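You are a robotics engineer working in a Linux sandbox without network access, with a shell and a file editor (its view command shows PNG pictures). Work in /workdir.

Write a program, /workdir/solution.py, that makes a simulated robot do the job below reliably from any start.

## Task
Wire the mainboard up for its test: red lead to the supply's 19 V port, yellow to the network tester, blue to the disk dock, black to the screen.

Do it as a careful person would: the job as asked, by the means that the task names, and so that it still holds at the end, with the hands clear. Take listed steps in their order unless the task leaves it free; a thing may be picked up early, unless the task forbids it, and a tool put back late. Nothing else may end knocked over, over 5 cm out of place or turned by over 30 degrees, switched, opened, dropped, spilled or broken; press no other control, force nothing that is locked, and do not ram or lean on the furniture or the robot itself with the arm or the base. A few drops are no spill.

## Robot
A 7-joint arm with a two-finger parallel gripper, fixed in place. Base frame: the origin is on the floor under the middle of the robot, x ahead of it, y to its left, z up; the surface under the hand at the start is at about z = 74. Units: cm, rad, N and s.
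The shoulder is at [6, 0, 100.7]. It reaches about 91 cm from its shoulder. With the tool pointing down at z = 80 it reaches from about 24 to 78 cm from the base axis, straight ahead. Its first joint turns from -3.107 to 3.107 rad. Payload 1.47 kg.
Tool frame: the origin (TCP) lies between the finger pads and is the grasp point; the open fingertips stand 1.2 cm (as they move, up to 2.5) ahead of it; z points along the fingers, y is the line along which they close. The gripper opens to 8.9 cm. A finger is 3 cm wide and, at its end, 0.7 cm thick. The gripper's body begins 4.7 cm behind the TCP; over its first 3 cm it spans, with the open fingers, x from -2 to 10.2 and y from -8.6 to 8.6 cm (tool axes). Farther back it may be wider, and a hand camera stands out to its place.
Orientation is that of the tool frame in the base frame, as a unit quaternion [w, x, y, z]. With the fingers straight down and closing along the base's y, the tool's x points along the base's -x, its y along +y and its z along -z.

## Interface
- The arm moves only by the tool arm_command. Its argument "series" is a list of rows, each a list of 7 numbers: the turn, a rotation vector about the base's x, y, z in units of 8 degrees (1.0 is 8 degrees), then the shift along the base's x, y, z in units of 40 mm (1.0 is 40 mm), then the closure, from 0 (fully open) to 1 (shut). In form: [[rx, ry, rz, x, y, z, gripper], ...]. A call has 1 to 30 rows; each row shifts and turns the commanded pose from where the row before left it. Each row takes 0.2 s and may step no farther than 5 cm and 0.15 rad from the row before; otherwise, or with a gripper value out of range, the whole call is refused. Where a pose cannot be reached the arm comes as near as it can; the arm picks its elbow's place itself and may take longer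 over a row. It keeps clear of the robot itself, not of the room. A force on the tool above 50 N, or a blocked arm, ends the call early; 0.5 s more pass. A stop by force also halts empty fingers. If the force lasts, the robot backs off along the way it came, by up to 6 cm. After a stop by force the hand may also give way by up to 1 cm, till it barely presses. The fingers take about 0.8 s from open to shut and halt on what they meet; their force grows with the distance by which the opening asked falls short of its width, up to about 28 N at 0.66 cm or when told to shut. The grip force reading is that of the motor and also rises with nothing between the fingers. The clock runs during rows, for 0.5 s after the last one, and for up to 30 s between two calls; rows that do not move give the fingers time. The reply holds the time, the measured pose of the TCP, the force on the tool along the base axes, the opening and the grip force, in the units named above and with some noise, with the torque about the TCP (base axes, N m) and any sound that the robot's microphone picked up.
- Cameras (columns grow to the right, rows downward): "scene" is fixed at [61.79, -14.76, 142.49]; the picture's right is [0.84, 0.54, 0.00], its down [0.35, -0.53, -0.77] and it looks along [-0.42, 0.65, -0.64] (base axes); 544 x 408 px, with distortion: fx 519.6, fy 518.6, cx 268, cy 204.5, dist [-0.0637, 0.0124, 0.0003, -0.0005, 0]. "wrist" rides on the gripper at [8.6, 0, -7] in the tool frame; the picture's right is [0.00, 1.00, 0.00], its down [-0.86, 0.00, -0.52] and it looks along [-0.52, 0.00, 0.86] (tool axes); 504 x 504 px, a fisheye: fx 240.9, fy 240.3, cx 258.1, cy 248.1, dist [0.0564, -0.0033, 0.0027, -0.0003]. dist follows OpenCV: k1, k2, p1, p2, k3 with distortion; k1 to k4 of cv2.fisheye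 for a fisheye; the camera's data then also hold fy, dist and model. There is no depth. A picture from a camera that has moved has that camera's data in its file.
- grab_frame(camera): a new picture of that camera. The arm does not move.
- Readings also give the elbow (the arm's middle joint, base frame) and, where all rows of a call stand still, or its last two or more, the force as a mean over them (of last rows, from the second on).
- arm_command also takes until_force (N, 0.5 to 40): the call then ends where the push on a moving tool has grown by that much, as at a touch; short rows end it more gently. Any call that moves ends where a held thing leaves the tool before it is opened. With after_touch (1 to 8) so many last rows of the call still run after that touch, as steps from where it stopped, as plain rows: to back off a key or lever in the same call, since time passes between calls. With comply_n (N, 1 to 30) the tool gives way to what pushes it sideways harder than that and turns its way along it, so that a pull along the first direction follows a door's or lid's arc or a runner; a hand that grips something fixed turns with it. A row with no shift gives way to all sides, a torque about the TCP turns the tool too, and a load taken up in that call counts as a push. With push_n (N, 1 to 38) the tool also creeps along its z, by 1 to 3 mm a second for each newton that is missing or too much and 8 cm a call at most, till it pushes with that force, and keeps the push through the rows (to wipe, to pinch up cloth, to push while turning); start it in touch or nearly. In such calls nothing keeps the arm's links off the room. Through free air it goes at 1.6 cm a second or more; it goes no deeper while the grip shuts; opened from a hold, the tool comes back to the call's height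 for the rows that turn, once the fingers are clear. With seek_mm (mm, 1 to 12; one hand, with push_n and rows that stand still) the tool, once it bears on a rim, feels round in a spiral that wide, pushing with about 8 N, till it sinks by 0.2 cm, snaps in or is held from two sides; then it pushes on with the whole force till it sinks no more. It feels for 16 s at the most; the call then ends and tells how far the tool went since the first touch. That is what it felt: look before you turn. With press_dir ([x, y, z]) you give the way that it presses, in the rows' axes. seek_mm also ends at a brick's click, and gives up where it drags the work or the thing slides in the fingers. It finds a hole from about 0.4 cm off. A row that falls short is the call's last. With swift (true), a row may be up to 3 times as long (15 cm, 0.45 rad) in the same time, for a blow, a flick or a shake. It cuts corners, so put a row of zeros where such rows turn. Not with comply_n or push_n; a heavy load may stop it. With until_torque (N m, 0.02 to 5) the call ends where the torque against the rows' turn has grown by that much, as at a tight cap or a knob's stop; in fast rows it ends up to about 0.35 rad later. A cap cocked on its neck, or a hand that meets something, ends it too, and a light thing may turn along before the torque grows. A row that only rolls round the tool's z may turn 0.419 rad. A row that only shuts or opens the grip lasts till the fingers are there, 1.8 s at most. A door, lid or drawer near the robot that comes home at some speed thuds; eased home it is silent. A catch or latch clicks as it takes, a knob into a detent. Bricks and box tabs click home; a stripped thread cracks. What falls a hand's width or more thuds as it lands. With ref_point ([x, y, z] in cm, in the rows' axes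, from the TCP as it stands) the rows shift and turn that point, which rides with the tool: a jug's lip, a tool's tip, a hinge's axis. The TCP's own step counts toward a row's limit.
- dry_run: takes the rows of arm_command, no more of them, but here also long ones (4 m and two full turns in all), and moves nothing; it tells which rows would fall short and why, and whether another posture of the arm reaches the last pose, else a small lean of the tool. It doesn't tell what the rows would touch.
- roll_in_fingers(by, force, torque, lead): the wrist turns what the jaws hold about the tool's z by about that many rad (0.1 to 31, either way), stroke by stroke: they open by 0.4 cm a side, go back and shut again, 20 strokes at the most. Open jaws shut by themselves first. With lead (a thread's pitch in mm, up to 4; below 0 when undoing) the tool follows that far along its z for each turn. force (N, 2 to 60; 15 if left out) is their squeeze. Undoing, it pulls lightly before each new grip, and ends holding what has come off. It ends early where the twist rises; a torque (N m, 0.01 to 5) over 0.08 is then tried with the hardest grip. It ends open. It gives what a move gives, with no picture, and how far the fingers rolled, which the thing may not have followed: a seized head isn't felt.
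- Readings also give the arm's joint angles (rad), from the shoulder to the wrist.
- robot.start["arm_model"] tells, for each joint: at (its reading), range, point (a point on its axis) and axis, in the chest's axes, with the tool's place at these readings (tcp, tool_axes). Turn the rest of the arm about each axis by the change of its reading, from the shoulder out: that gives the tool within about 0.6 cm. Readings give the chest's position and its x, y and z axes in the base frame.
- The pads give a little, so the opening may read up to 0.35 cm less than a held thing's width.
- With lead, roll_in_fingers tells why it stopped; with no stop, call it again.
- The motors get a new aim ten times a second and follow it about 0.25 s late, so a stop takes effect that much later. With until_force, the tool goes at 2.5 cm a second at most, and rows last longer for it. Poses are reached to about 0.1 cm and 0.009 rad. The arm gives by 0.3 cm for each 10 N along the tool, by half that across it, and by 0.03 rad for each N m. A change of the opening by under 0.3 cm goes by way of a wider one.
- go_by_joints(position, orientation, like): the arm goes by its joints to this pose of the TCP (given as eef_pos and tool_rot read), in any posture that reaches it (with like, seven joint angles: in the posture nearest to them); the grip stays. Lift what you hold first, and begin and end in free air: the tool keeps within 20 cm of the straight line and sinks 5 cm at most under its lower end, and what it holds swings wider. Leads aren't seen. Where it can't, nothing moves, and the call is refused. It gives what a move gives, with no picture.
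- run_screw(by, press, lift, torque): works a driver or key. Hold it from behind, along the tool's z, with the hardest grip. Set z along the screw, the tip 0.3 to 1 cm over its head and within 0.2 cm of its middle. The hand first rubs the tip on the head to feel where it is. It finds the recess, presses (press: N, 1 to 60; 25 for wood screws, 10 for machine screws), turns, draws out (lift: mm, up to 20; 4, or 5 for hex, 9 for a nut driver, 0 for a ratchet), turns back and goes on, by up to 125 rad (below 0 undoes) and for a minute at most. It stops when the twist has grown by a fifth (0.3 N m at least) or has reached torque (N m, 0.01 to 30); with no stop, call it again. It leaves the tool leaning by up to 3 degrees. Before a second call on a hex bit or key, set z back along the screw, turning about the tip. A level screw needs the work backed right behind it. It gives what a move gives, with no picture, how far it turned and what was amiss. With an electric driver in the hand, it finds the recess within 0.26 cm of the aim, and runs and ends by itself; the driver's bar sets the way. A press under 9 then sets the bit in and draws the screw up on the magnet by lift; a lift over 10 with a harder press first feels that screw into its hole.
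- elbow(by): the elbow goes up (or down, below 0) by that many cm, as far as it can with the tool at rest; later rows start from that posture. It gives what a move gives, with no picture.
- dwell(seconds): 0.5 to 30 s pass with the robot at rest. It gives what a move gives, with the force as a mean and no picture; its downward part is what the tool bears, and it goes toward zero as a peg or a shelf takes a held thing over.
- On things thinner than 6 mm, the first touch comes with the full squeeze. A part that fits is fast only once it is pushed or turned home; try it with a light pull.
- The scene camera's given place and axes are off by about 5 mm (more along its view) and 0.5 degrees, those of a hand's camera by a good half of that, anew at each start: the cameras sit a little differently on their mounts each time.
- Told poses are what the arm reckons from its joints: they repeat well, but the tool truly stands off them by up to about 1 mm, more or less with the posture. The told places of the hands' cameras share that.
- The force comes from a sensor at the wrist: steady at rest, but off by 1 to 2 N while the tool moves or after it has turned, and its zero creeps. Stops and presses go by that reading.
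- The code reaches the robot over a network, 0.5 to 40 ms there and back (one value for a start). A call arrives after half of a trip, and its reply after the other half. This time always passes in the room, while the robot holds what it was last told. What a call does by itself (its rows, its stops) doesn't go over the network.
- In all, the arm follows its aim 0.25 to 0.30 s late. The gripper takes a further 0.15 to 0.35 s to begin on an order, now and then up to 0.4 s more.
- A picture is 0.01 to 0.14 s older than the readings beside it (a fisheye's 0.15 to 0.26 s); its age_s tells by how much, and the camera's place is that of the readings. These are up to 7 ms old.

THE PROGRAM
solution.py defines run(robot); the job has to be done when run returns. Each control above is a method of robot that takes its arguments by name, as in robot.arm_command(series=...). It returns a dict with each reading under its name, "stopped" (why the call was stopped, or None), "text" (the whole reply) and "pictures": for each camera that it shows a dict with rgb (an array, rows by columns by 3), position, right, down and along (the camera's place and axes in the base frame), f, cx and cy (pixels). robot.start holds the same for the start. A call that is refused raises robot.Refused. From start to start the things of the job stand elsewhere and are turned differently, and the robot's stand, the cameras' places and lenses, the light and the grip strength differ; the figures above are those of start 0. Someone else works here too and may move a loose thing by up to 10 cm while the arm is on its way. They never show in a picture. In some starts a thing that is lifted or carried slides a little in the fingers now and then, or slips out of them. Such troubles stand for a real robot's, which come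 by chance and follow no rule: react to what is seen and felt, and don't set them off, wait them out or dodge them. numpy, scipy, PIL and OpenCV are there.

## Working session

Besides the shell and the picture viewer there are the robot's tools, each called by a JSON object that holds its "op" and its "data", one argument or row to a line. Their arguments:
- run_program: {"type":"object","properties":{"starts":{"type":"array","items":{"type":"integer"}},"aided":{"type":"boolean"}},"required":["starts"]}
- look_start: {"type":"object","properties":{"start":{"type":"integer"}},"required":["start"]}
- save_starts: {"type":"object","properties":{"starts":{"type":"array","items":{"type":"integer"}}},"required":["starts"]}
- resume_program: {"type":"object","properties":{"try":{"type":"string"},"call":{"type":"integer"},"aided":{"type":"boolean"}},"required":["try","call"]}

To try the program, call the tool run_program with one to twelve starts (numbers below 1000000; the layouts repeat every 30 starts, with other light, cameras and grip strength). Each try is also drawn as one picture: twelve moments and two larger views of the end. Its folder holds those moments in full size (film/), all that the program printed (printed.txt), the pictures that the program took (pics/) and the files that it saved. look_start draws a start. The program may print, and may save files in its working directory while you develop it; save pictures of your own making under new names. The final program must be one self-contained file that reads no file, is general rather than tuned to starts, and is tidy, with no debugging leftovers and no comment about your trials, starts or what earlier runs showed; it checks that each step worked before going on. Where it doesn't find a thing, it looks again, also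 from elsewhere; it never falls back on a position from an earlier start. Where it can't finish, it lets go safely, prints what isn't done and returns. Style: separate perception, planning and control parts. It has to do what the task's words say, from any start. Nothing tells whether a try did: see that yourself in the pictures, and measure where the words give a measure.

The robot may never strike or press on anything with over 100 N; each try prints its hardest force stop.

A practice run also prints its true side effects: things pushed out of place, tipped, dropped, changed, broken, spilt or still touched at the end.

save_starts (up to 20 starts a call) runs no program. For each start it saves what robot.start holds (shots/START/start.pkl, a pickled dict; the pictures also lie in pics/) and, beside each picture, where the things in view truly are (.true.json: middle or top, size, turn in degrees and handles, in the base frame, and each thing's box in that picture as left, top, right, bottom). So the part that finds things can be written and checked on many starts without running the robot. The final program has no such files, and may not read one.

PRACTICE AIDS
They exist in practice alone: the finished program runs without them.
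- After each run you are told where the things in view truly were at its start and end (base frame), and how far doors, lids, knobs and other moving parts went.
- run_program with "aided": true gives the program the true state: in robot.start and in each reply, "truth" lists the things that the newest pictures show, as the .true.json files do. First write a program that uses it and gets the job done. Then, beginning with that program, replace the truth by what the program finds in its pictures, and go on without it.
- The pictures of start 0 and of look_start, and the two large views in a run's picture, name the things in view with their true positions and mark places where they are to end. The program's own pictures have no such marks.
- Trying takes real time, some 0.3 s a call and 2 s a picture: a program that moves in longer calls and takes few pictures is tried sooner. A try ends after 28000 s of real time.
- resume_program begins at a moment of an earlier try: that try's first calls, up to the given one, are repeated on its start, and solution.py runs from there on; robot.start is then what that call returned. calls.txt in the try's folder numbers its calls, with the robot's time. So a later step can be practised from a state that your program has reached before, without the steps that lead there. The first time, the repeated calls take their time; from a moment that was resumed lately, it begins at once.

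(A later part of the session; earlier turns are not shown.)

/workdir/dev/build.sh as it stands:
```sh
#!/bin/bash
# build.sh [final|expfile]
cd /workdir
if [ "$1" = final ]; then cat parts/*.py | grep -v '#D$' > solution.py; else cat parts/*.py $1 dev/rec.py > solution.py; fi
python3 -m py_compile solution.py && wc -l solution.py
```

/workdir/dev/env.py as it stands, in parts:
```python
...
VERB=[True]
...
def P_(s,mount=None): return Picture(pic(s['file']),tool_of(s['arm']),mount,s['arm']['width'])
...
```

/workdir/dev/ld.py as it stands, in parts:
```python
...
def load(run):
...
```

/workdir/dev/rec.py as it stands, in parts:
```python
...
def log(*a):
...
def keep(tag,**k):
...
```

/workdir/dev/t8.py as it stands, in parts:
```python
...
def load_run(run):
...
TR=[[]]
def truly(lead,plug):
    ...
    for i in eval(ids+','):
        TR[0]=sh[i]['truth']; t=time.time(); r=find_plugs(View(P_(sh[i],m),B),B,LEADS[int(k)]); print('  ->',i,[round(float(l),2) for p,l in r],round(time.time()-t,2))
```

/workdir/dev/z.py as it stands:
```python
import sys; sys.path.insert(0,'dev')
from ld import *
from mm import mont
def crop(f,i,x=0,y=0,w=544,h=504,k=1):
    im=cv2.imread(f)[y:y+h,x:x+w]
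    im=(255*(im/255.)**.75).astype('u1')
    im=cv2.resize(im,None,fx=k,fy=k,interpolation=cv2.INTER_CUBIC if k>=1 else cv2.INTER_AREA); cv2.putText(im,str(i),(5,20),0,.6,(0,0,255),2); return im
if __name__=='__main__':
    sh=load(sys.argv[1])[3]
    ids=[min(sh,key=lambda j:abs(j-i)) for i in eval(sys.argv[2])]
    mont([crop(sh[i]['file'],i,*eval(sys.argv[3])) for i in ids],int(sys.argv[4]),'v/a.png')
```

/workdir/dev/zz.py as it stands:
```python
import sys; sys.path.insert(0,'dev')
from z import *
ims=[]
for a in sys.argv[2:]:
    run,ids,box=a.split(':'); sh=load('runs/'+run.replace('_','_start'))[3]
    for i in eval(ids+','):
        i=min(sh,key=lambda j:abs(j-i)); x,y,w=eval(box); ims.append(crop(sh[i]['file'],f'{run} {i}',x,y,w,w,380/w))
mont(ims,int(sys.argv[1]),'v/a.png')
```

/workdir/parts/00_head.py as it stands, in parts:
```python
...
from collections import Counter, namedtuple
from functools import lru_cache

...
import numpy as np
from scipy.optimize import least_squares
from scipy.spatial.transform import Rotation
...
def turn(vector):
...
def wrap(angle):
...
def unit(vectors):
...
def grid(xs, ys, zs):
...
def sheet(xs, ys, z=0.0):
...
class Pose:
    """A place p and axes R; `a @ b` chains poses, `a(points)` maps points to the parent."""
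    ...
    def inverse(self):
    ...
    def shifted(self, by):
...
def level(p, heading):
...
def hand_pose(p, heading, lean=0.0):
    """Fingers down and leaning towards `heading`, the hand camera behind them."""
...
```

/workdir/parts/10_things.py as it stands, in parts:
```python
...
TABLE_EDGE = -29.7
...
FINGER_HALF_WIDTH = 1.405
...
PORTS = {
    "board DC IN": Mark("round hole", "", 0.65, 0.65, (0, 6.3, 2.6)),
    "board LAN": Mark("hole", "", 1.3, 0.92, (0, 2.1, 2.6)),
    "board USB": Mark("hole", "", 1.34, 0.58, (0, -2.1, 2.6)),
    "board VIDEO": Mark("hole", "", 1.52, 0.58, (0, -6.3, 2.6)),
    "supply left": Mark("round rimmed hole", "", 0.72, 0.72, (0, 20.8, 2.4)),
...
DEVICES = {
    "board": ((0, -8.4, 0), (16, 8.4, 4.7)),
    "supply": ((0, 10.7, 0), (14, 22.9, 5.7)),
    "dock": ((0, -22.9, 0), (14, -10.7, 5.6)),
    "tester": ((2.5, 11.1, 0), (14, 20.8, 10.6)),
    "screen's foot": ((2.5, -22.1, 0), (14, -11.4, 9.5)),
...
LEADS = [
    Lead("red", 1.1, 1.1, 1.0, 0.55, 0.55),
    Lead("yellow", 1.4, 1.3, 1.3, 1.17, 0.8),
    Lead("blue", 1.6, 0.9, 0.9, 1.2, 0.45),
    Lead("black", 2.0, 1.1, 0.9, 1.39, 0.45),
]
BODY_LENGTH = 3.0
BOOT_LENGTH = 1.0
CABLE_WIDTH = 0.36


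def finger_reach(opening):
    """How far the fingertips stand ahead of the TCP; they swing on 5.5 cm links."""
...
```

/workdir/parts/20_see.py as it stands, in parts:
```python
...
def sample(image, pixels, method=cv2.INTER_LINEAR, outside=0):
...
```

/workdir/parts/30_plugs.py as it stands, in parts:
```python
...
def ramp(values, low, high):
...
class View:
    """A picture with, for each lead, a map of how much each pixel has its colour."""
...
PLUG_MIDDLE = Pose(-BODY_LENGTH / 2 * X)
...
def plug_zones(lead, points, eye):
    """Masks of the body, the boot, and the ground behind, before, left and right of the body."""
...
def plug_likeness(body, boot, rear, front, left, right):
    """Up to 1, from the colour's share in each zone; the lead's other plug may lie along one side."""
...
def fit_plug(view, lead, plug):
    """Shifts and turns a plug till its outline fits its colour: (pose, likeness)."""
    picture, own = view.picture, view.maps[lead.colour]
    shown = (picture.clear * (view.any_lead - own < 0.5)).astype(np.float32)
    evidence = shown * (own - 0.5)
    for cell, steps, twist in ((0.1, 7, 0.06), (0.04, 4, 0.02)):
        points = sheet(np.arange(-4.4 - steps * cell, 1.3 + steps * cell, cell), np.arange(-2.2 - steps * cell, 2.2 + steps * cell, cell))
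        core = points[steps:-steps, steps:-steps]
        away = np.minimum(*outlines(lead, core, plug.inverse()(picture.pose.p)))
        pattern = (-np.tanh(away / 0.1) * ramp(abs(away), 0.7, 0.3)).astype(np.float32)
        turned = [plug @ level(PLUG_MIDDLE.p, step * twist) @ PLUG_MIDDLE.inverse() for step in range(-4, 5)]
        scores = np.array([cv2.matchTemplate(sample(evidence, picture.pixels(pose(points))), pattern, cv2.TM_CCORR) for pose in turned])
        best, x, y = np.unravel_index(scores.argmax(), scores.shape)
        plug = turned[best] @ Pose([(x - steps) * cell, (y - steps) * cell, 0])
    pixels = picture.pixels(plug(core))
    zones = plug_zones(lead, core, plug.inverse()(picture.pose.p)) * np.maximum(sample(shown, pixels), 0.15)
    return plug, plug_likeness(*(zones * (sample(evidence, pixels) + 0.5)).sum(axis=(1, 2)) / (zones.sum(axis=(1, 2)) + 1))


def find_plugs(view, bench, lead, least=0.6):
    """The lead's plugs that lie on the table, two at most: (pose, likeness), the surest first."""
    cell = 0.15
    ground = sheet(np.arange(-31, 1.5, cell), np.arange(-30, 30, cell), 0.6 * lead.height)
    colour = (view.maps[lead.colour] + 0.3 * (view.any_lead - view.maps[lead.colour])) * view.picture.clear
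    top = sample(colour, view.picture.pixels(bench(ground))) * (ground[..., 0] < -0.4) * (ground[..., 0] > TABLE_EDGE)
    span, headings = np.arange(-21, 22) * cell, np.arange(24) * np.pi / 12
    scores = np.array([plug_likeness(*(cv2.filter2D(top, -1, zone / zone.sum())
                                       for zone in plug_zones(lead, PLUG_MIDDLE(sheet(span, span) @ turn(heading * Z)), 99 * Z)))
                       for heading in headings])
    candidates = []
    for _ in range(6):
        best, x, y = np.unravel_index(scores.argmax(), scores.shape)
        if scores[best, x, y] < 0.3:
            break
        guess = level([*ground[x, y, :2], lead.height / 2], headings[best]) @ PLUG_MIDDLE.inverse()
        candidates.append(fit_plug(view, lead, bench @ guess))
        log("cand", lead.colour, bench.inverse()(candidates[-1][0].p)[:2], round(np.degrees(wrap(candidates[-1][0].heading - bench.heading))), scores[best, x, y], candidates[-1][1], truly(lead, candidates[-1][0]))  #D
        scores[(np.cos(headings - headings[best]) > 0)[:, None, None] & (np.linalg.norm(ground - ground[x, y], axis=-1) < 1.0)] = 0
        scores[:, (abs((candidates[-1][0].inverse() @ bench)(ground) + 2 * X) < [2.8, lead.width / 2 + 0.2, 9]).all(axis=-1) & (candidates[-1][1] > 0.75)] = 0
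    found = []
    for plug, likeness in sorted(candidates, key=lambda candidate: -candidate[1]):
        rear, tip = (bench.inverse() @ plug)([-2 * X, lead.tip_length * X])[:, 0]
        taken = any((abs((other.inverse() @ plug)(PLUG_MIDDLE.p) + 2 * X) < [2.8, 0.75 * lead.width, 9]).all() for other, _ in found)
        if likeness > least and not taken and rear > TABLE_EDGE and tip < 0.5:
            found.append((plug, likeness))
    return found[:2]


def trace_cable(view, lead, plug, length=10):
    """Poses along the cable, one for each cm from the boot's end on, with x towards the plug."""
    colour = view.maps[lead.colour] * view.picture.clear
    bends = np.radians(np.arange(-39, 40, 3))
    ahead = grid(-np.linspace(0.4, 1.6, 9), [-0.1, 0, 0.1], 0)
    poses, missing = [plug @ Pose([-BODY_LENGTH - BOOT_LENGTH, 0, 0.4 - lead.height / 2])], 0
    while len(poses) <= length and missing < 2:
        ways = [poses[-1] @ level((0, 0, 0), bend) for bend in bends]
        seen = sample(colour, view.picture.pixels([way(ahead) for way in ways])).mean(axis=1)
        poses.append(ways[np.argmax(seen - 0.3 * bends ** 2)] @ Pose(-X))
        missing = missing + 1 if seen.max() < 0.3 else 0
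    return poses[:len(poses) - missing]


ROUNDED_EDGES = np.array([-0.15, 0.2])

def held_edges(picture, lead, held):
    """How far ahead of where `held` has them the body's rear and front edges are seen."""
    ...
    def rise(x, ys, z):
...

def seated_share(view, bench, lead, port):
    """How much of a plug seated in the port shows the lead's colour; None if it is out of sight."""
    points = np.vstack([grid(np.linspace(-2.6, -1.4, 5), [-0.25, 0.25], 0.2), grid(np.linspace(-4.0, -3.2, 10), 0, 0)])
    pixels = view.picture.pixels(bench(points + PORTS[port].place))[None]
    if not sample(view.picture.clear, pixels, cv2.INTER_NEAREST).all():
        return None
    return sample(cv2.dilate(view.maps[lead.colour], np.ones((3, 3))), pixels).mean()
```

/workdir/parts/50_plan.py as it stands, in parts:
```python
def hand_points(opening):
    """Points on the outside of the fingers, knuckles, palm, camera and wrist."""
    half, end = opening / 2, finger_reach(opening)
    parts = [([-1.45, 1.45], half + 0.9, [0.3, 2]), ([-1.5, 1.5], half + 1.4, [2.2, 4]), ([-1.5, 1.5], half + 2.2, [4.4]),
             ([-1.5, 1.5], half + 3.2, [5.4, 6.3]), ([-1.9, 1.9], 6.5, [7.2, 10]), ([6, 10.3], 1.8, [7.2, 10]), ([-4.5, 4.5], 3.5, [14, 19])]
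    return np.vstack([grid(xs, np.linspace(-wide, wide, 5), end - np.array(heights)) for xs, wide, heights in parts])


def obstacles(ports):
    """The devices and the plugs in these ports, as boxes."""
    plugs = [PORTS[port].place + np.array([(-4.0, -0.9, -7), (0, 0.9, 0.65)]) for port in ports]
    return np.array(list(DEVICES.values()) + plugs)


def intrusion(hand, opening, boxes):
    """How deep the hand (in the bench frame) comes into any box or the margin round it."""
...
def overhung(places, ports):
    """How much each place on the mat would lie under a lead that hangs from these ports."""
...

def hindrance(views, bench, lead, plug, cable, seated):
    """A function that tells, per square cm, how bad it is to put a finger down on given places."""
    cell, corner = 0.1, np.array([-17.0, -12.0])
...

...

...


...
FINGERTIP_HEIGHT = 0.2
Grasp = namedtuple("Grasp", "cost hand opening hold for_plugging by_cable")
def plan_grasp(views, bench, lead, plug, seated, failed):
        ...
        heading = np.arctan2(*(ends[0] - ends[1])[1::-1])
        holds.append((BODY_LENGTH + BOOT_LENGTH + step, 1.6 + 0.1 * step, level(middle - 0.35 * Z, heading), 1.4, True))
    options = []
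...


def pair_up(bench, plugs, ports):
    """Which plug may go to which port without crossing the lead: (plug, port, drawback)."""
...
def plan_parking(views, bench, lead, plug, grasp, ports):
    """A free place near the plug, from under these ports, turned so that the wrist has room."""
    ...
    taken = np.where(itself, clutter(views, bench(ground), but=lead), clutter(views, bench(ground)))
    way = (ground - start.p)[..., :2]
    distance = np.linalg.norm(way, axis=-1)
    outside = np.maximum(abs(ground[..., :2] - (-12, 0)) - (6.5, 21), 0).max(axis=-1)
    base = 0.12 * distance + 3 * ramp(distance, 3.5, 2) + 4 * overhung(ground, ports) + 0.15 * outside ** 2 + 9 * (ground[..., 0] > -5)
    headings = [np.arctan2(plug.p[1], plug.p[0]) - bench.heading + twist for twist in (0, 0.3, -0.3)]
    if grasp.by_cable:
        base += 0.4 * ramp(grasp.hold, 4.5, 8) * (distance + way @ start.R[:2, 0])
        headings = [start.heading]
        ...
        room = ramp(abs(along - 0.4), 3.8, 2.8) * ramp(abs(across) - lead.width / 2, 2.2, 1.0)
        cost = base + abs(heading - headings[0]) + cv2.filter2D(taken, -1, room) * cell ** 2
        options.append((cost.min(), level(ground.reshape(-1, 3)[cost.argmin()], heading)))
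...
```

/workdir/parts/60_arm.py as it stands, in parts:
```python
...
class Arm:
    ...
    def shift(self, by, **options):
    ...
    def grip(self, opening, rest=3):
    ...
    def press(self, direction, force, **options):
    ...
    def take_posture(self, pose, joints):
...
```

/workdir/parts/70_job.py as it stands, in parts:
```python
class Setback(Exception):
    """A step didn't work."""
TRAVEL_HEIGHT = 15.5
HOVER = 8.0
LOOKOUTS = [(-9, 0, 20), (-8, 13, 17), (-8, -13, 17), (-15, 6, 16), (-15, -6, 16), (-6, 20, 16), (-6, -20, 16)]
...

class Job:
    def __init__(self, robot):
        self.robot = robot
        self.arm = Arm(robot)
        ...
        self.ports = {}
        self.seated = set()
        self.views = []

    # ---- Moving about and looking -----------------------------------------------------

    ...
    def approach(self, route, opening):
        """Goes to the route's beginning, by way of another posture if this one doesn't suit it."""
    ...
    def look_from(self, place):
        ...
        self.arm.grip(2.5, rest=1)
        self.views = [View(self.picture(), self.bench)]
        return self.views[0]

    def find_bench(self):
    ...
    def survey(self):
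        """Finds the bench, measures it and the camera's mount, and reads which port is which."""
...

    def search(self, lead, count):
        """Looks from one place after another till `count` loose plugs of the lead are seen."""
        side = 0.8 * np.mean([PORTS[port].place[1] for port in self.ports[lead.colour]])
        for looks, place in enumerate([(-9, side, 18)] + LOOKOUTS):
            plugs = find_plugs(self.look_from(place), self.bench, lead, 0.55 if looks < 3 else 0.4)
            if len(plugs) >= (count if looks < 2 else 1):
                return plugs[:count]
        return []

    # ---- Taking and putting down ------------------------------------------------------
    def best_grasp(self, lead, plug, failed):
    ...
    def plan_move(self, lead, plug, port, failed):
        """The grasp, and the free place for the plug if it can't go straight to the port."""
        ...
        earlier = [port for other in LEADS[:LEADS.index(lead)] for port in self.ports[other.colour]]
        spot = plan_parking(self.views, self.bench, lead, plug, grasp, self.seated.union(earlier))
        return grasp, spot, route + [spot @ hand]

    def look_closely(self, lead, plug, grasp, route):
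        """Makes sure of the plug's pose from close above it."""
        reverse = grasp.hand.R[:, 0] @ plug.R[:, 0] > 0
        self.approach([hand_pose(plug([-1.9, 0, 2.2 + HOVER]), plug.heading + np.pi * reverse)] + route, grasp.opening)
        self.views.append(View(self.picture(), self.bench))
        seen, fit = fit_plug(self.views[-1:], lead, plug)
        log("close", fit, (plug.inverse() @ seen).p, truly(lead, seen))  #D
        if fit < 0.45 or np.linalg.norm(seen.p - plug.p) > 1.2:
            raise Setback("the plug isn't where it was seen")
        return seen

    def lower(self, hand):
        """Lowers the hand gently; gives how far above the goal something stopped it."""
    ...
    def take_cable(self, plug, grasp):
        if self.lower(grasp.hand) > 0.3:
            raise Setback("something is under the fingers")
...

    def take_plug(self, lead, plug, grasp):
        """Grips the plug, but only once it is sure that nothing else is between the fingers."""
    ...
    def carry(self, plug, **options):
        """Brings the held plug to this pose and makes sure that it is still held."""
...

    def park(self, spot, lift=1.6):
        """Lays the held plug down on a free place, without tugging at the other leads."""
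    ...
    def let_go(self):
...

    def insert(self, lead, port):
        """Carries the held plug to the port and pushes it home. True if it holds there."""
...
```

```bash
cd /workdir && python3 - <<'E'
s=open('parts/30_plugs.py').read()
a=s.index('    candidates = []\n'); b=s.index('    found = []\n    for plug, likeness in sorted')
new='''    peaks = np.argwhere((scores == maximum_filter(scores, (5, 9, 9), mode="wrap")) & (scores > 0.3))
    candidates = [fit_plug(view, lead, bench @ level([*ground[x, y, :2], lead.height / 2], headings[way]) @ PLUG_MIDDLE.inverse())
                  for way, x, y in peaks[np.argsort(-scores[tuple(peaks.T)])[:7]]]
'''
s=s[:a]+new+s[b:]
s=s.replace('''            found.append((plug, likeness))
''','''            found.append((plug, likeness))
            log("cand", lead.colour, bench.inverse()(plug.p)[:2], round(np.degrees(wrap(plug.heading - bench.heading))), likeness, truly(lead, plug))  #D
''')
open('parts/30_plugs.py','w').write(s)
s=open('parts/00_head.py').read()
s=s.replace('from scipy.optimize','from scipy.ndimage import maximum_filter\nfrom scipy.optimize')
open('parts/00_head.py','w').write(s)
E
cat > dev/t9.py <<'E'
import sys; A=sys.argv[1:]; sys.argv=sys.argv[:1]
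exec(open('dev/t8.py').read())
VERB[0]=False
out=[]
for d in sorted(glob.glob(f'runs/{A[0]}*')):
    run=d[5:]; sh,B,m,_=load_run(run)
    for i,s in sh.items():
        z=B.inverse()(s['arm']['eef_pos'])[2]
        if i<13 or z<10.2 or not s['truth']: continue
        v=View(P_(s,m),B); TR[0]=s['truth']
        for lead in LEADS:
            loose=[t for t in s['truth'] if t['name']==lead.colour+' plug' and B.inverse()(t['centre'])[2]<1.5]
            if z<12: 
                if not any(np.linalg.norm(np.subtract(t['centre'],s['arm']['eef_pos'])[:2])<2 for t in loose): continue
            elif not loose or (i>16 and (i+LEADS.index(lead))%2): continue
            f=find_plugs(v,B,lead,0.35)
            out.append((run,i,z<12,lead.colour,len(loose),[(l,truly(lead,p),B.inverse()(p.p)[:2],len(trace_cable(v,lead,p))) for p,l in f]))
pickle.dump(out,open(f'dev/det{A[0]}.pkl','wb'))
E
(python3 dev/t9.py 008 & python3 dev/t9.py 009; wait) 2>&1 | tail; cat > dev/t10.py <<'E'
import pickle,numpy as np,glob
np.set_printoptions(suppress=True,precision=2,linewidth=200)
out=sum((pickle.load(open(f,'rb')) for f in glob.glob('dev/det0*.pkl')),[])
for close in (False,True):
  for c in ('red','yellow','blue','black'):
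    G=[];bad=[];miss=[];n=0
    for run,i,cl,col,nl,f in out:
        if cl!=close or col!=c: continue
        g=[(l,e) for l,e,p,k in f if len(e) and abs(e[:2]).max()<.7 and abs(e[3])<20 and e[2]<1]; n+=nl
        bad+=[(run[2:3]+run[9:],i,round(float(l),2),k,*(int(x) for x in p)) for l,e,p,k in f if not(len(e) and abs(e[:2]).max()<.7 and abs(e[3])<20 and e[2]<1) and l>.45]
        G+=[np.r_[l,e] for l,e in g]
        if sum(l>.6 for l,e in g)<(1 if close else nl): miss.append((run[2:3]+run[9:],i,[round(float(l),2) for l,e in g]))
    G=np.array(G); print(close,c,n,len(G),'like',np.percentile(G[:,0],[0,5,50]),'mean',G[:,[1,2,4]].mean(0),'sd',G[:,[1,2,4]].std(0),'max',abs(G[:,[1,2,4]]).max(0)); print('   bad',bad[:14]); print('   miss',miss[:14])
E
python3 dev/t10.py
```

```text
False red 52 51 like [0.65 0.75 0.86] mean [0.01 0.02 0.06] sd [0.1  0.08 0.56] max [0.23 0.32 1.31]
   bad [('911', 15, 0.64, 1, -3, 11), ('915', 56, 0.49, 2, -2, 21), ('930', 56, 0.54, 2, -2, 21), ('931', 56, 0.5, 2, -2, 21), ('99', 72, 0.49, 2, -2, 21)]
   miss [('911', 15, [0.88])]
False yellow 130 130 like [0.76 0.83 0.92] mean [ 0.05 -0.01 -0.06] sd [0.08 0.07 0.57] max [0.23 0.21 1.29]
   bad [('910', 121, 0.46, 11, -14, 8), ('911', 87, 0.62, 1, -2, 1), ('914', 103, 0.63, 1, -2, 1), ('915', 105, 0.47, 1, -2, 1), ('930', 105, 0.66, 1, -2, 2), ('96', 103, 0.58, 2, -2, 1), ('80', 105, 0.56, 1, -2, 1), ('81', 105, 0.63, 1, -2, 2), ('82', 105, 0.56, 1, -2, 1), ('83', 105, 0.72, 1, -2, 1), ('84', 87, 0.65, 1, -2, 1), ('84', 105, 0.65, 1, -2, 1), ('85', 105, 0.7, 1, -2, 1), ('85', 123, 0.68, 1, -2, 2)]
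   miss []
False blue 103 102 like [0.46 0.7  0.82] mean [0.04 0.02 0.63] sd [0.07 0.09 0.7 ] max [0.23 0.28 3.44]
   bad [('910', 170, 0.58, 1, -2, -1), ('912', 174, 0.57, 1, -2, -1), ('913', 192, 0.5, 11, -2, -13), ('914', 152, 0.61, 1, -2, -1), ('930', 154, 0.64, 1, -2, -1), ('96', 152, 0.59, 1, -2, -1), ('98', 168, 0.62, 1, -2, -2), ('80', 156, 0.61, 1, -2, -1)]
   miss [('913', 130, [0.84]), ('913', 150, [0.83, 0.46])]
False black 332 314 like [0.47 0.51 0.84] mean [-0.01 -0.12 -0.13] sd [0.08 0.13 1.67] max [0.23 0.46 7.29]
   bad [('912', 231, 0.46, 11, -12, -32), ('99', 235, 0.5, 6, 0, -6), ('83', 201, 0.56, 6, 0, -7), ('84', 219, 0.53, 1, 0, -6), ('85', 237, 0.53, 1, 0, -6)]
   miss [('912', 201, [0.74, 0.47]), ('912', 211, [0.71, 0.5]), ('912', 217, [0.55, 0.5]), ('912', 231, [0.73]), ('912', 241, [0.71, 0.5]), ('912', 247, [0.59, 0.49]), ('912', 263, [0.71]), ('912', 273, [0.73, 0.49]), ('912', 279, [0.57, 0.49]), ('912', 289, [0.73]), ('912', 299, [0.72, 0.49]), ('912', 305, [0.58, 0.5]), ('912', 321, [0.71]), ('912', 337, [0.75, 0.53])]
True red 38 37 like [0.76 0.84 0.93] mean [ 0.07 -0.01  0.15] sd [0.12 0.09 0.63] max [0.66 0.28 1.34]
   bad [('911', 17, 0.56, 1, -3, 11), ('911', 41, 0.61, 2, -2, 20), ('912', 59, 0.57, 2, -2, 5), ('98', 57, 0.5, 2, -2, 20), ('99', 74, 0.52, 2, -2, 21)]
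   miss []
True yellow 59 59 like [0.83 0.91 0.96] mean [ 0.04  0.   -0.13] sd [0.08 0.08 0.49] max [0.19 0.31 1.25]
   bad [('915', 108, 0.5, 2, -2, 1), ('930', 107, 0.59, 2, -2, 1), ('98', 122, 0.53, 2, -2, 0)]
   miss []
True blue 39 39 like [0.61 0.86 0.93] mean [ 0.04  0.01 -0.01] sd [0.06 0.07 0.42] max [0.13 0.23 0.82]
   bad [('911', 156, 0.56, 1, -2, -1), ('912', 176, 0.53, 1, -2, 0), ('930', 157, 0.69, 1, -16, -5), ('931', 157, 0.45, 11, -2, -13), ('98', 171, 0.64, 1, -2, -2)]
   miss []
True black 114 113 like [0.69 0.7  0.8 ] mean [-0.03 -0.04  0.  ] sd [0.06 0.11 1.27] max [0.2  0.33 2.98]
   bad [('910', 255, 0.45, 1, 0, -4), ('910', 272, 0.52, 11, 0, -3), ('913', 245, 0.46, 11, 0, -3), ('930', 206, 0.8, 3, -14, -26)]
   miss []
```

```bash
cd /workdir && python3 dev/t8.py 009_11:15,17:0 009_30:157:2 009_30:206:3 009_13:130,150:2;  python3 dev/zz.py 3 009_11:15,17:140,120,240 009_30:157,206:0,0,504 009_13:130,150:140,120,240
```

```text
cand red [-2.453  4.597] -20 0.878 [ 0.01 -0.07 -0.09  0.61]
cand red [-3.658 11.598] 159 0.642 [  -0.45    0.01   -0.09 -178.25]
  -> 15 [0.88, 0.64] 0.87
cand red [-2.508  4.566] -20 0.947 [ 0.05 -0.02 -0.09  0.61]
  -> 17 [0.95] 0.68
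cand blue [-4.854 -7.167] 43 0.951 [-0.01 -0.03 -0.05  0.31]
cand blue [-16.273  -5.654] 19 0.69 [10.49 -5.73 -0.05 24.48]
  -> 157 [0.95, 0.69] 0.66
cand black [-16.154  -6.049] 10 0.919 [ 0.03 -0.02 -0.05  0.6 ]
cand black [-14.061 -26.984] 114 0.804 [   2.15  -16.74    6.75 -114.25]
  -> 206 [0.92, 0.8] 0.76
cand blue [-12.421  -0.278] -16 0.845 [ 0.06 -0.09  0.04  0.21]
  -> 130 [0.84] 0.64
cand blue [-12.432  -0.317] -16 0.834 [ 0.06 -0.05  0.04  0.21]
  -> 150 [0.83] 0.7
```

View /workdir/v/a.png

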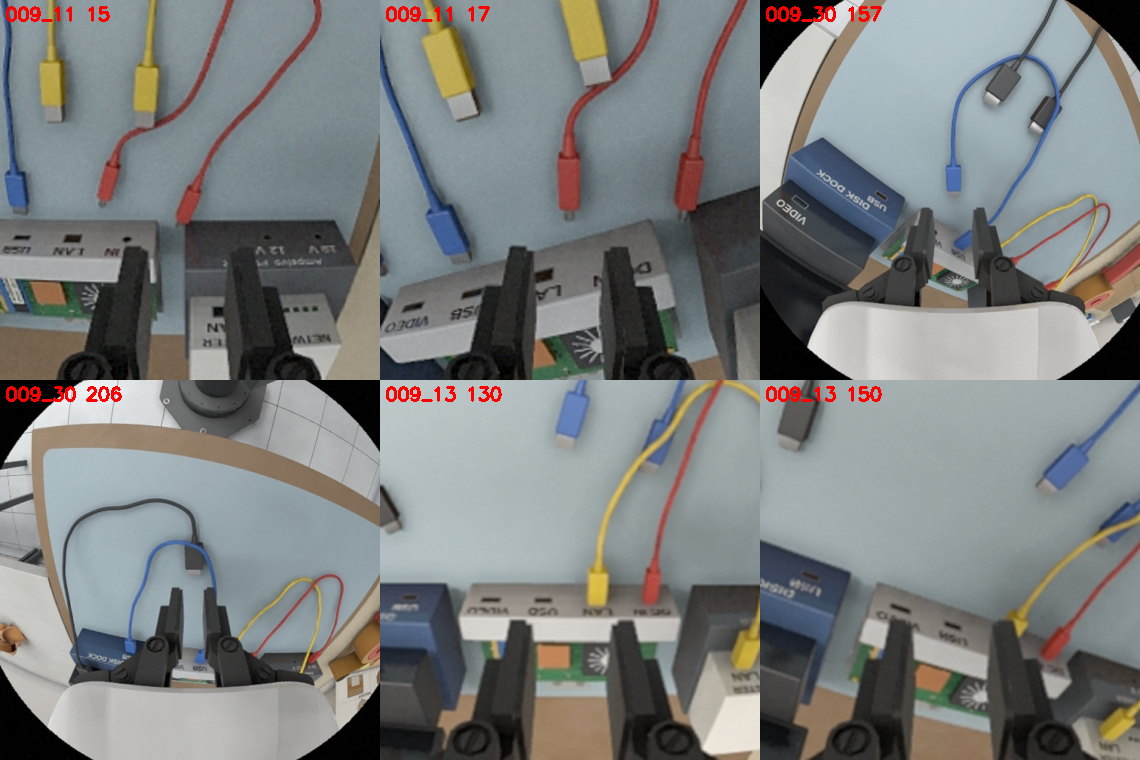

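```bash
cd /workdir && python3 - <<'E'
def rep(f,*pairs):
    s=open(f).read()
    for a,b in pairs:
        assert s.count(a)==1,(f,a,s.count(a)); s=s.replace(a,b)
    open(f,'w').write(s)
s=open('parts/30_plugs.py').read()
a=s.index('def find_plugs'); b=s.index('def trace_cable'); c=s.index('ROUNDED_EDGES ='); d=s.index('def seated_share')
open('dev/held.py','w').write('\n\n'+s[c:d])
find='''def guess_plugs(view, bench, lead):
    """The poses on the table at which the lead's colour has most nearly a plug's shape."""
    cell, own = 0.15, view.maps[lead.colour]
    ground = sheet(np.arange(-31, 1.5, cell), np.arange(-30, 30, cell), lead.height / 2)
    top = sample((0.7 * own + 0.3 * view.any_lead) * view.picture.clear, view.picture.pixels(bench(ground)))
    top[(ground[..., 0] > -0.3) | (ground[..., 0] < TABLE_EDGE)] = 0
    span, headings = np.arange(-21, 22) * cell, np.arange(24) * np.pi / 12
    kernels = [plug_zones(lead, PLUG_MIDDLE(sheet(span, span) @ turn(heading * Z)), 99 * Z) for heading in headings]
    scores = np.array([plug_likeness(*(cv2.filter2D(top, -1, zone / zone.sum()) for zone in zones)) for zones in kernels])
    peaks = np.argwhere((scores == maximum_filter(scores, (5, 9, 9), mode="wrap")) & (scores > 0.25))
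    return [bench @ level(ground[x, y], headings[way]) @ PLUG_MIDDLE.inverse()
            for way, x, y in peaks[np.argsort(-scores[tuple(peaks.T)])[:7]]]


Sighting = namedtuple("Sighting", "plug likeness")


def find_plugs(view, bench, lead, seated):
    """Sightings of the lead's plugs on the table, the surest first; `seated` are its ports that hold one."""
    eye, sightings, found = view.picture.pose.p, [], []
    in_ports = [bench(PLUG_MIDDLE(PORTS[port].place)) - eye for port in seated]
    for guess in guess_plugs(view, bench, lead):
        plug, likeness = fit_plug(view, lead, guess)
        sight = unit(plug(PLUG_MIDDLE.p) - eye)
        rear, front = (bench.inverse() @ plug)([-2 * X, 0 * X])[:, 0]
        if TABLE_EDGE < rear and front < 0.1 and all(np.linalg.norm(np.cross(place, sight)) > 0.9 for place in in_ports):
            sightings.append(Sighting(plug, likeness - 0.2 * ramp(len(trace_cable(view, lead, plug, 6)), 6, 1)))
    for sighting in sorted(sightings, key=lambda sighting: -sighting.likeness):
        offsets = [(other.plug.inverse() @ sighting.plug)(PLUG_MIDDLE.p) + 2 * X for other in found]
        if sighting.likeness > 0.3 and all((abs(offset[:2]) > [2.8, 0.75 * lead.width]).any() for offset in offsets):
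            found.append(sighting)
            log("cand", lead.colour, bench.inverse()(sighting.plug.p)[:2], round(np.degrees(wrap(sighting.plug.heading - bench.heading))), sighting.likeness, truly(lead, sighting.plug))  #D
    return found[:2 - len(seated)]


'''
tail='''# ---- Plugs in their ports -------------------------------------------------------------


def seated_share(view, bench, lead, port):
    """How much of the place of a plug in the port shows the lead's colour."""
    points = np.vstack([grid(np.linspace(-2.6, -1.4, 5), [-0.25, 0.25], 0.2), grid(np.linspace(-4.0, -3.2, 10), 0, 0)])
    pixels = view.picture.pixels(bench(points + PORTS[port].place))[None]
    return sample(cv2.dilate(view.maps[lead.colour], np.ones((3, 3))), pixels).mean()


def plug_drift(earlier, later, bench, lead, port):
    """How far the plug in the port has shifted between two pictures from one place (bench axes)."""
    cell, steps = 0.03, 30
    reach = lead.width / 2 + 0.25 + steps * cell
    points = sheet(np.arange(-4.4 - steps * cell, -0.9 + steps * cell, cell), np.arange(-reach, reach, cell)) + PORTS[port].place
    then, now = (sample(np.sqrt(picture.rgb), picture.pixels(bench(points)), cv2.INTER_CUBIC) for picture in (earlier, later))
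    likeness = cv2.matchTemplate(now, then[steps:-steps, steps:-steps], cv2.TM_CCOEFF_NORMED)
    log("drift", port, (np.array(np.unravel_index(likeness.argmax(), likeness.shape)) - steps) * cell, likeness.max())  #D
    return (np.r_[np.unravel_index(likeness.argmax(), likeness.shape), steps] - steps) * cell


'''
open('parts/30_plugs.py','w').write(s[:a]+s[b:c]+find+tail)
rep('parts/30_plugs.py',('np.maximum(sample(shown, pixels), 0.15)','np.maximum(sample(shown, pixels), 0.35)'))

rep('parts/50_plan.py',
('''([-1.45, 1.45], half + 0.9, [0.3, 2]), ([-1.5, 1.5], half + 1.4, [2.2, 4])''','''([-1.45, 0, 1.45], half + 0.9, [0.3, 2]), ([-1.5, 0, 1.5], half + 1.4, [2.2, 4])'''),
('np.linspace(-wide, wide, 5)','np.linspace(-wide, wide, 9)'),
('''    """The devices and the plugs in these ports, as boxes."""
    plugs = [PORTS[port].place + np.array([(-4.0, -0.9, -7), (0, 0.9, 0.65)]) for port in ports]
    return np.array(list(DEVICES.values()) + plugs)''',
'''    """The devices, the plugs in these ports and the stiff ends of their cables, as boxes."""
    parts = np.array([[(-3.8, -0.9, -7), (0, 0.9, 0.65)], [(-6.5, -0.15, -7), (-3.8, 0.15, -0.4)]])
    return np.array(list(DEVICES.values()) + [PORTS[port].place + part for port in ports for part in parts])'''),
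('''def hindrance(''','''def way_out(bench, lead, plug, ports):
    """How far a plug has to be drawn back before it can be lifted past the plugs in these ports."""
    places = (bench.inverse() @ plug)(grid(np.linspace(-6, lead.tip_length, 8), 0, 0))
    return max([x + 7 for x, y, _ in places for port in ports if abs(y - PORTS[port].place[1]) < lead.width / 2 + 1.1] + [0])


def hemmed_in(bench, lead, plug, ports):
    """Whether a plug would be hard to take once these ports are in use."""
    lying, opening = bench.inverse() @ plug, lead.width + 0.6
    hand = hand_pose(lying([-2.2, 0, FINGERTIP_HEIGHT - lead.height / 2 + finger_reach(opening)]), lying.heading)
    return overhung(lying(-2 * X), ports) > 0.5 or intrusion(hand, opening, obstacles(ports)[len(DEVICES):]) > 0


def hindrance('''),
('''        holds.append((BODY_LENGTH + BOOT_LENGTH + step, 1.6 + 0.1 * step, level(middle - 0.35 * Z, heading), 1.4, True))''',
'''        bulge = np.linalg.norm(np.mean(ends, axis=0) - middle)
        holds.append((BODY_LENGTH + BOOT_LENGTH + step, 1.6 + 0.1 * step + 4 * bulge, level(middle - 0.55 * Z, heading), 1.4, True))'''),
('''    way = (ground - start.p)[..., :2]
''','''    way = (ground - start.p) * [1, 1, 0]
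'''),
('''    headings = [np.arctan2(plug.p[1], plug.p[0]) - bench.heading + twist for twist in (0, 0.3, -0.3)]
''','''    base += sum(overhung(start.p + share * way - 3 * X, ports) for share in (0.25, 0.5, 0.75))
    bearing = wrap(np.arctan2(plug.p[1], plug.p[0]) - bench.heading)
    headings = bearing - np.clip(bearing, -0.15, 0.15) + np.array([0, 0.3, -0.3])
'''),
('way @ start.R[:2, 0]','way @ start.R[:, 0]'),
('''        cost = base + abs(heading - headings[0]) + cv2''','''        kink = 0 if grasp.by_cable else abs(way @ start.R[:, 1] - 9 * np.sin(heading - start.heading))
        cost = base + abs(heading - headings[0]) + 0.17 * kink + cv2'''),
)

rep('parts/70_job.py',
('        self.seated = set()\n','        self.seated = {}\n'),
('''

class Job:''','''
# A seated plug as it looked from above, and the arm's posture for that picture.
Seat = namedtuple("Seat", "lead picture joints")


class Job:'''),
('''    def search(self, lead, count):
        """Looks from one place after another till `count` loose plugs of the lead are seen."""
        side = 0.8 * np.mean([PORTS[port].place[1] for port in self.ports[lead.colour]])
        for looks, place in enumerate([(-9, side, 18)] + LOOKOUTS):
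            plugs = find_plugs(self.look_from(place), self.bench, lead, 0.55 if looks < 3 else 0.4)
            if len(plugs) >= (count if looks < 2 else 1):
                return plugs[:count]
        return []
''','''    def loose_plugs(self, view, lead):
        return find_plugs(view, self.bench, lead, [port for port in self.ports[lead.colour] if port in self.seated])

    def search(self, lead):
        """Looks from one place after another till the lead's loose plugs are seen well."""
        side = 0.8 * np.mean([PORTS[port].place[1] for port in self.ports[lead.colour]])
        looks = []
        for place in [(-9, side, 18)] + sorted(LOOKOUTS, key=lambda place: abs(place[1] - side)):
            view = self.look_from(place)
            looks.append((self.loose_plugs(view, lead), view))
            sightings, view = max(looks, key=lambda look: sum(sighting.likeness ** 3 for sighting in look[0]))
            self.views = [view]
            sure = [sighting.plug for sighting in sightings if sighting.likeness > 0.62]
            if len(sure) >= (len(self.open_ports(lead)) if len(looks) < 3 else 1):
                return sure
        return [sighting.plug for sighting in sightings[:1]]
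'''),
('''        self.views = [View(self.picture(), self.bench)]
        return self.views[0]
''','''        return View(self.picture(), self.bench)
'''),
('self.seated.union(earlier)','[*self.seated, *earlier]'),
('''        reverse = grasp.hand.R[:, 0] @ plug.R[:, 0] > 0
        self.approach([hand_pose(plug([-1.9, 0, 2.2 + HOVER]), plug.heading + np.pi * reverse)] + route, grasp.opening)
        self.views.append(View(self.picture(), self.bench))
        seen, fit = fit_plug(self.views[-1:], lead, plug)
        log("close", fit, (plug.inverse() @ seen).p, truly(lead, seen))  #D
        if fit < 0.45 or np.linalg.norm(seen.p - plug.p) > 1.2:
            raise Setback("the plug isn't where it was seen")
        return seen
''','''        reverse = grasp.hand.R[:, 0] @ plug.R[:, 0] > 0
        self.approach([hand_pose(plug([-1.9, 0, 2.2 + HOVER]), plug.heading + np.pi * reverse)] + route, max(grasp.opening, 2.2))
        self.views.append(View(self.picture(), self.bench))
        for seen, likeness in self.loose_plugs(self.views[-1], lead) + [fit_plug(self.views[-1], lead, plug)]:
            if likeness > 0.4 and np.linalg.norm(seen(PLUG_MIDDLE.p) - plug(PLUG_MIDDLE.p)) < 1.0:
                log("close", likeness, (plug.inverse() @ seen).p, truly(lead, seen))  #D
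                return seen
        raise Setback("the plug isn't where it was seen")
'''),
('if self.lower(grasp.hand) > 0.3:','if self.lower(grasp.hand) > 0.45:'),
('''    def park(self''','''    def draw_clear(self, lead):
        """Draws the held plug back from under the seated ones, which it would lever out."""
        plug = self.arm.aim @ self.held
        distance = way_out(self.bench, lead, plug, self.seated)
        if distance > 0.3:
            log("NOTE draw clear", distance)  #D
            self.carry(plug.shifted(0.4 * Z), speed=2)
            self.carry(plug.shifted(0.4 * Z - distance * self.bench.R[:, 0]), speed=2.5, until_force=5)

    def park(self'''),
)
s=open('parts/70_job.py').read()
a=s.index('    def insert(self')
s=s[:a]+'''    def bring_to_port(self, lead, port):
        """Carries the held plug up to the port, till its tip touches. False if something is in the way."""
        home = self.bench @ Pose(PORTS[port].place)

        def before(gap):
            return home @ Pose(-(gap + lead.tip_length) * X)

        log("held", self.held.p, self.arm.width, held_edges(self.picture(), lead, self.held), truly(lead, self.arm.pose @ self.held))  #D
        keep("held", held=self.held, lead=lead.colour)  #D
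        height = max(home.p[2] + 0.5, self.bench.p[2] + 5.5)
        stage = before(3.5 + PORTS[port].place[0])
        for pose in (self.arm.aim @ self.held, stage):
            if not self.carry(Pose([*pose.p[:2], height], pose.R), speed=8):
                return False
        self.carry(stage, speed=6, rest=2)
        log("stage", port, held_edges(self.picture(), lead, self.held), truly(lead, self.arm.pose @ self.held))  #D
        keep("stage", held=self.held, lead=lead.colour)  #D
        self.carry(before(1.2), speed=4)
        self.carry(home @ Pose(0.3 * X), speed=0.8, until_force=5)
        return True

    def push_home(self, lead, port):
        """Pushes the held plug in. True if it holds there; if not, it is drawn out again."""
        arm, inward = self.arm, self.bench.R[:, 0]

        def gap(point):
            return (self.bench(PORTS[port].place) - arm.pose(point)) @ inward

        log("touch", gap(self.held.p) - lead.tip_length)  #D
        arm.press(inward, 15, seek_mm=6)
        log("seek", gap(self.held.p), arm.sounds)  #D
        if "snap" not in arm.sounds and gap(self.held.p) < lead.tip_length - 0.25:
            arm.press(inward, 22)
        arm.grip(0)
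        fully_in = gap(self.held.p) < 0.2 and gap(-FINGER_HALF_WIDTH * X) > 0.1
        if ("snap" in arm.sounds or fully_in) and self.resists_pull(inward):
            log("SEATED", port, (self.bench.inverse() @ arm.pose @ self.held).p - PORTS[port].place)  #D
            return True
        log("NOTE push failed", port)  #D
        arm.shift(-(4 + PORTS[port].place[0]) * inward, speed=2)
        return False

    def resists_pull(self, inward):
        arm = self.arm
        force = arm.force
        arm.shift(-0.14 * inward, rest=3)
        log("pull", (arm.force - force) @ inward)  #D
        holds = (arm.force - force) @ inward > 1 and "pop" not in arm.sounds
        arm.shift(0.14 * inward)
        return holds

    def leave_seated(self, lead, port):
        """Lets go, and notes from above how the plug sits."""
        self.let_go()
        self.rise()
        self.arm.grip(INSPECTION_OPENING, rest=2)
        picture = self.picture()
        log("share", port, seated_share(View(picture, self.bench), self.bench, lead, port))  #D
        if seated_share(View(picture, self.bench), self.bench, lead, port) < 0.3:
            raise Setback("the plug didn't stay in its port")
        self.seated[port] = Seat(lead, picture, self.arm.joints)

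    def lay_aside(self, lead, grasp):
        self.park(plan_parking(self.views, self.bench, lead, self.arm.aim @ self.held, grasp, self.seated))

    @contextmanager
    def attempt(self, lead):
        """Ends with the plug let go, whether the steps inside work or not."""
        self.arm.sounds = ""
        try:
            yield
        except (Setback, self.robot.Refused) as reason:
            print(f"The {lead.colour} lead: {reason}.")
            log("SETBACK", reason)  #D
        self.let_go()

    def handle(self, lead, plug, port, failed):
        """Puts the plug into the port, or else (and with no port) lays it on a better place."""
        with self.attempt(lead):
            grasp, _, route = self.plan_move(lead, plug, port, failed)
            log("hover", lead.colour, port, grasp.cost, grasp.hold)  #D
            plug = self.look_closely(lead, plug, grasp, route)
            grasp, spot, route = self.plan_move(lead, plug, port, failed)
            log("take", grasp.cost, grasp.hold, grasp.opening, spot is None)  #D
            failed[grasp.hold] += 1
            self.approach(route, grasp.opening)
            if grasp.by_cable:
                self.take_cable(plug, grasp)
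                self.park(spot, lift=0.7)
                return
            self.take_plug(lead, plug, grasp)
            failed.clear()
            self.draw_clear(lead)
            if spot:
                self.park(spot)
            elif self.bring_to_port(lead, port) and self.push_home(lead, port):
                self.leave_seated(lead, port)
            else:
                self.lay_aside(lead, grasp)

    def reseat(self, lead, port, drift):
        """Takes hold of a plug that has shifted in its port and pushes it home again."""
        plug, opening = self.bench @ Pose(PORTS[port].place + drift * [1, 0, 0]), lead.width + 1.0
        hand = hand_pose(plug([-2.2, 0, finger_reach(opening) - lead.height / 2]), plug.heading)
        grasp = Grasp(0, hand, opening, 2.2, True, False)
        log("NOTE reseat", port, drift)  #D
        with self.attempt(lead):
            self.approach([hand.shifted(6 * Z), hand], opening)
            self.take_plug(lead, plug, grasp)
            del self.seated[port]
            if self.push_home(lead, port):
                self.leave_seated(lead, port)
            else:
                self.lay_aside(lead, grasp)

    # ---- The whole job ----------------------------------------------------------------

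    def open_ports(self, lead):
        return [port for port in self.ports[lead.colour] if port not in self.seated]

    def make_room(self, lead):
        """Moves the later leads' plugs from under this lead's ports; gives its own plugs, if just seen."""
        failed = Counter()
        for _ in range(4):
            plugs = self.search(lead)
            under = [(other, plug) for other in LEADS[LEADS.index(lead) + 1:] if self.open_ports(other)
                     for plug, likeness in self.loose_plugs(self.views[0], other)
                     if likeness > 0.62 and hemmed_in(self.bench, other, plug, self.open_ports(lead))]
            if not under:
                return plugs
            self.handle(*under[0], None, failed)
        return []

    def connect(self, lead):
        failed = Counter()
        plugs = self.make_room(lead)
        for _ in range(12):
            ports = self.open_ports(lead)
            plugs = ports and (plugs or self.search(lead))
            if not plugs:
                return
            plug, port, _ = min(pair_up(self.bench, plugs, ports), key=lambda pair: pair[2] + self.best_grasp(lead, pair[0], failed).cost)
            self.handle(lead, plug, port, failed)
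            plugs = []

    def inspect(self):
        """Looks at each seated plug as it was seen before and sees to those that moved; gives their ports."""
        moved = []
        for port in sorted(self.seated, key=lambda port: PORTS[port].place[1]):
            lead, earlier, joints = self.seated[port]
            self.rise()
            self.arm.take_posture(earlier.tool, joints)
            self.arm.grip(INSPECTION_OPENING, rest=2)
            picture = self.picture()
            drift = plug_drift(earlier, picture, self.bench, lead, port)
            if seated_share(View(picture, self.bench), self.bench, lead, port) < 0.3:
                log("NOTE gone", port)  #D
                del self.seated[port]
            elif (abs(drift[:2]) > [0.13, 0.25]).any():
                self.reseat(lead, port, drift)
            else:
                continue
            moved.append(port)
        return moved

    def wire_up(self):
        self.survey()
        for _ in range(4):
            for lead in LEADS:
                if self.open_ports(lead):
                    self.connect(lead)
            self.unsure = self.inspect()
            if not self.unsure and not any(map(self.open_ports, LEADS)):
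                return

    def withdraw(self):
        self.let_go()
        if self.mount:
            self.rise()

    def report(self):
        for lead in LEADS:
            ports = self.open_ports(lead) if self.ports else ["either end"]
            if ports:
                print(f"Not done: the {lead.colour} lead isn't plugged in at {' or '.join(ports)}.")
            elif any(port in self.unsure for port in self.ports[lead.colour]):
                print(f"Not sure: the {lead.colour} lead is plugged in, but may not be fully home.")
            else:
                print(f"Done: the {lead.colour} lead joins {' and '.join(self.ports[lead.colour])}.")


def run(robot):
    job = Job(robot)
    try:
        job.wire_up()
    except (Setback, robot.Refused) as reason:
        print("Stopped:", reason)
    finally:
        job.withdraw()
        job.report()
'''
s=s.replace('        self.views = []\n','        self.unsure = []\n        self.views = []\n')
open('parts/70_job.py','w').write(s)
rep('parts/00_head.py',('from functools','from contextlib import contextmanager\nfrom functools'))
rep('parts/10_things.py',('CABLE_WIDTH = 0.36\n',''))
rep('dev/build.sh',('$1 dev/rec.py','dev/held.py $1 dev/rec.py'))
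E
cat > dev/rep.py <<'E'
def rep(f,*pairs):
    s=open(f).read()
    for a,b in pairs:
        assert s.count(a)==1,(f,a,s.count(a)); s=s.replace(a,b)
    open(f,'w').write(s)
E
sed -i 's/B,LEADS\[int(k)\]); print/B,LEADS[int(k)],[]); print/' dev/t8.py
python3 - <<'E'
s=open('/workdir/dev/t9.py').read()
s=s.replace("f=find_plugs(v,B,lead,0.35)","""seated=[p for p in PORTS if any(t['name']==lead.colour+' plug' and np.linalg.norm(B.inverse()(t['centre'])-PORTS[p].place+1.5*X)<1 for t in s['truth'])]
            f=find_plugs(v,B,lead,seated)""")
open('/workdir/dev/t9.py','w').write(s)
E
dev/build.sh; (python3 dev/t9.py 008 & python3 dev/t9.py 009; wait) 2>&1 | tail; python3 dev/t10.py | cut -c1-420
```

```text
1272 solution.py
False red 52 52 like [0.45 0.75 0.86] mean [0.01 0.02 0.11] sd [0.09 0.08 0.56] max [0.23 0.3  1.31]
   bad []
   miss [('912', 32, [0.73, 0.45])]
False yellow 130 130 like [0.76 0.82 0.92] mean [ 0.05 -0.01 -0.04] sd [0.08 0.07 0.55] max [0.23 0.21 1.29]
   bad []
   miss []
False blue 103 103 like [0.36 0.64 0.82] mean [0.04 0.02 0.69] sd [0.07 0.09 0.76] max [0.2  0.28 3.44]
   bad []
   miss [('912', 15, [0.7, 0.58]), ('913', 130, [0.84, 0.36]), ('913', 150, [0.83, 0.44])]
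False black 332 301 like [0.35 0.45 0.84] mean [-0.02 -0.11  0.  ] sd [0.07 0.12 1.64] max [0.23 0.45 7.08]
   bad [('912', 231, 0.46, 11, -12, -32), ('912', 321, 0.59, 11, -13, -15), ('912', 401, 0.6, 11, -14, -15), ('912', 437, 0.59, 11, -14, -15), ('912', 457, 0.45, 4, -14, -16)]
   miss [('912', 201, [0.74, 0.45]), ('912', 211, [0.71, 0.48]), ('912', 217, [0.35]), ('912', 231, [0.65]), ('912', 241, [0.71, 0.48]), ('912', 247, [0.35]), ('912', 263, [0.63]), ('912', 273, [0.72, 0.48]), ('912', 279, [0.35]), ('912', 289, [0.64]), ('912', 299, [0.71, 0.47]), ('912', 305, []), ('912', 321, []), ('912', 337, [0.75, 0.51])]
True red 38 38 like [0.71 0.84 0.93] mean [ 0.07 -0.01  0.07] sd [0.12 0.09 0.61] max [0.69 0.28 1.34]
   bad []
   miss []
True yellow 59 59 like [0.83 0.91 0.96] mean [ 0.03  0.   -0.09] sd [0.08 0.08 0.5 ] max [0.19 0.31 1.25]
   bad []
   miss []
True blue 39 39 like [0.58 0.86 0.93] mean [0.04 0.01 0.04] sd [0.06 0.07 0.43] max [0.13 0.23 0.9 ]
   bad []
   miss []
True black 114 113 like [0.57 0.67 0.8 ] mean [-0.03 -0.04  0.02] sd [0.07 0.11 1.26] max [0.26 0.32 2.98]
   bad []
   miss []
```

```bash
cd /workdir && sed -i 's/^HOVER = 8.0/HOVER = 8.0\nINSPECTION_OPENING = 4.5/' parts/70_job.py && dev/build.sh && python3 -m pyflakes solution.py 2>&1 | head
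```

```text
1273 solution.py
python3.13: No module named pyflakes
```

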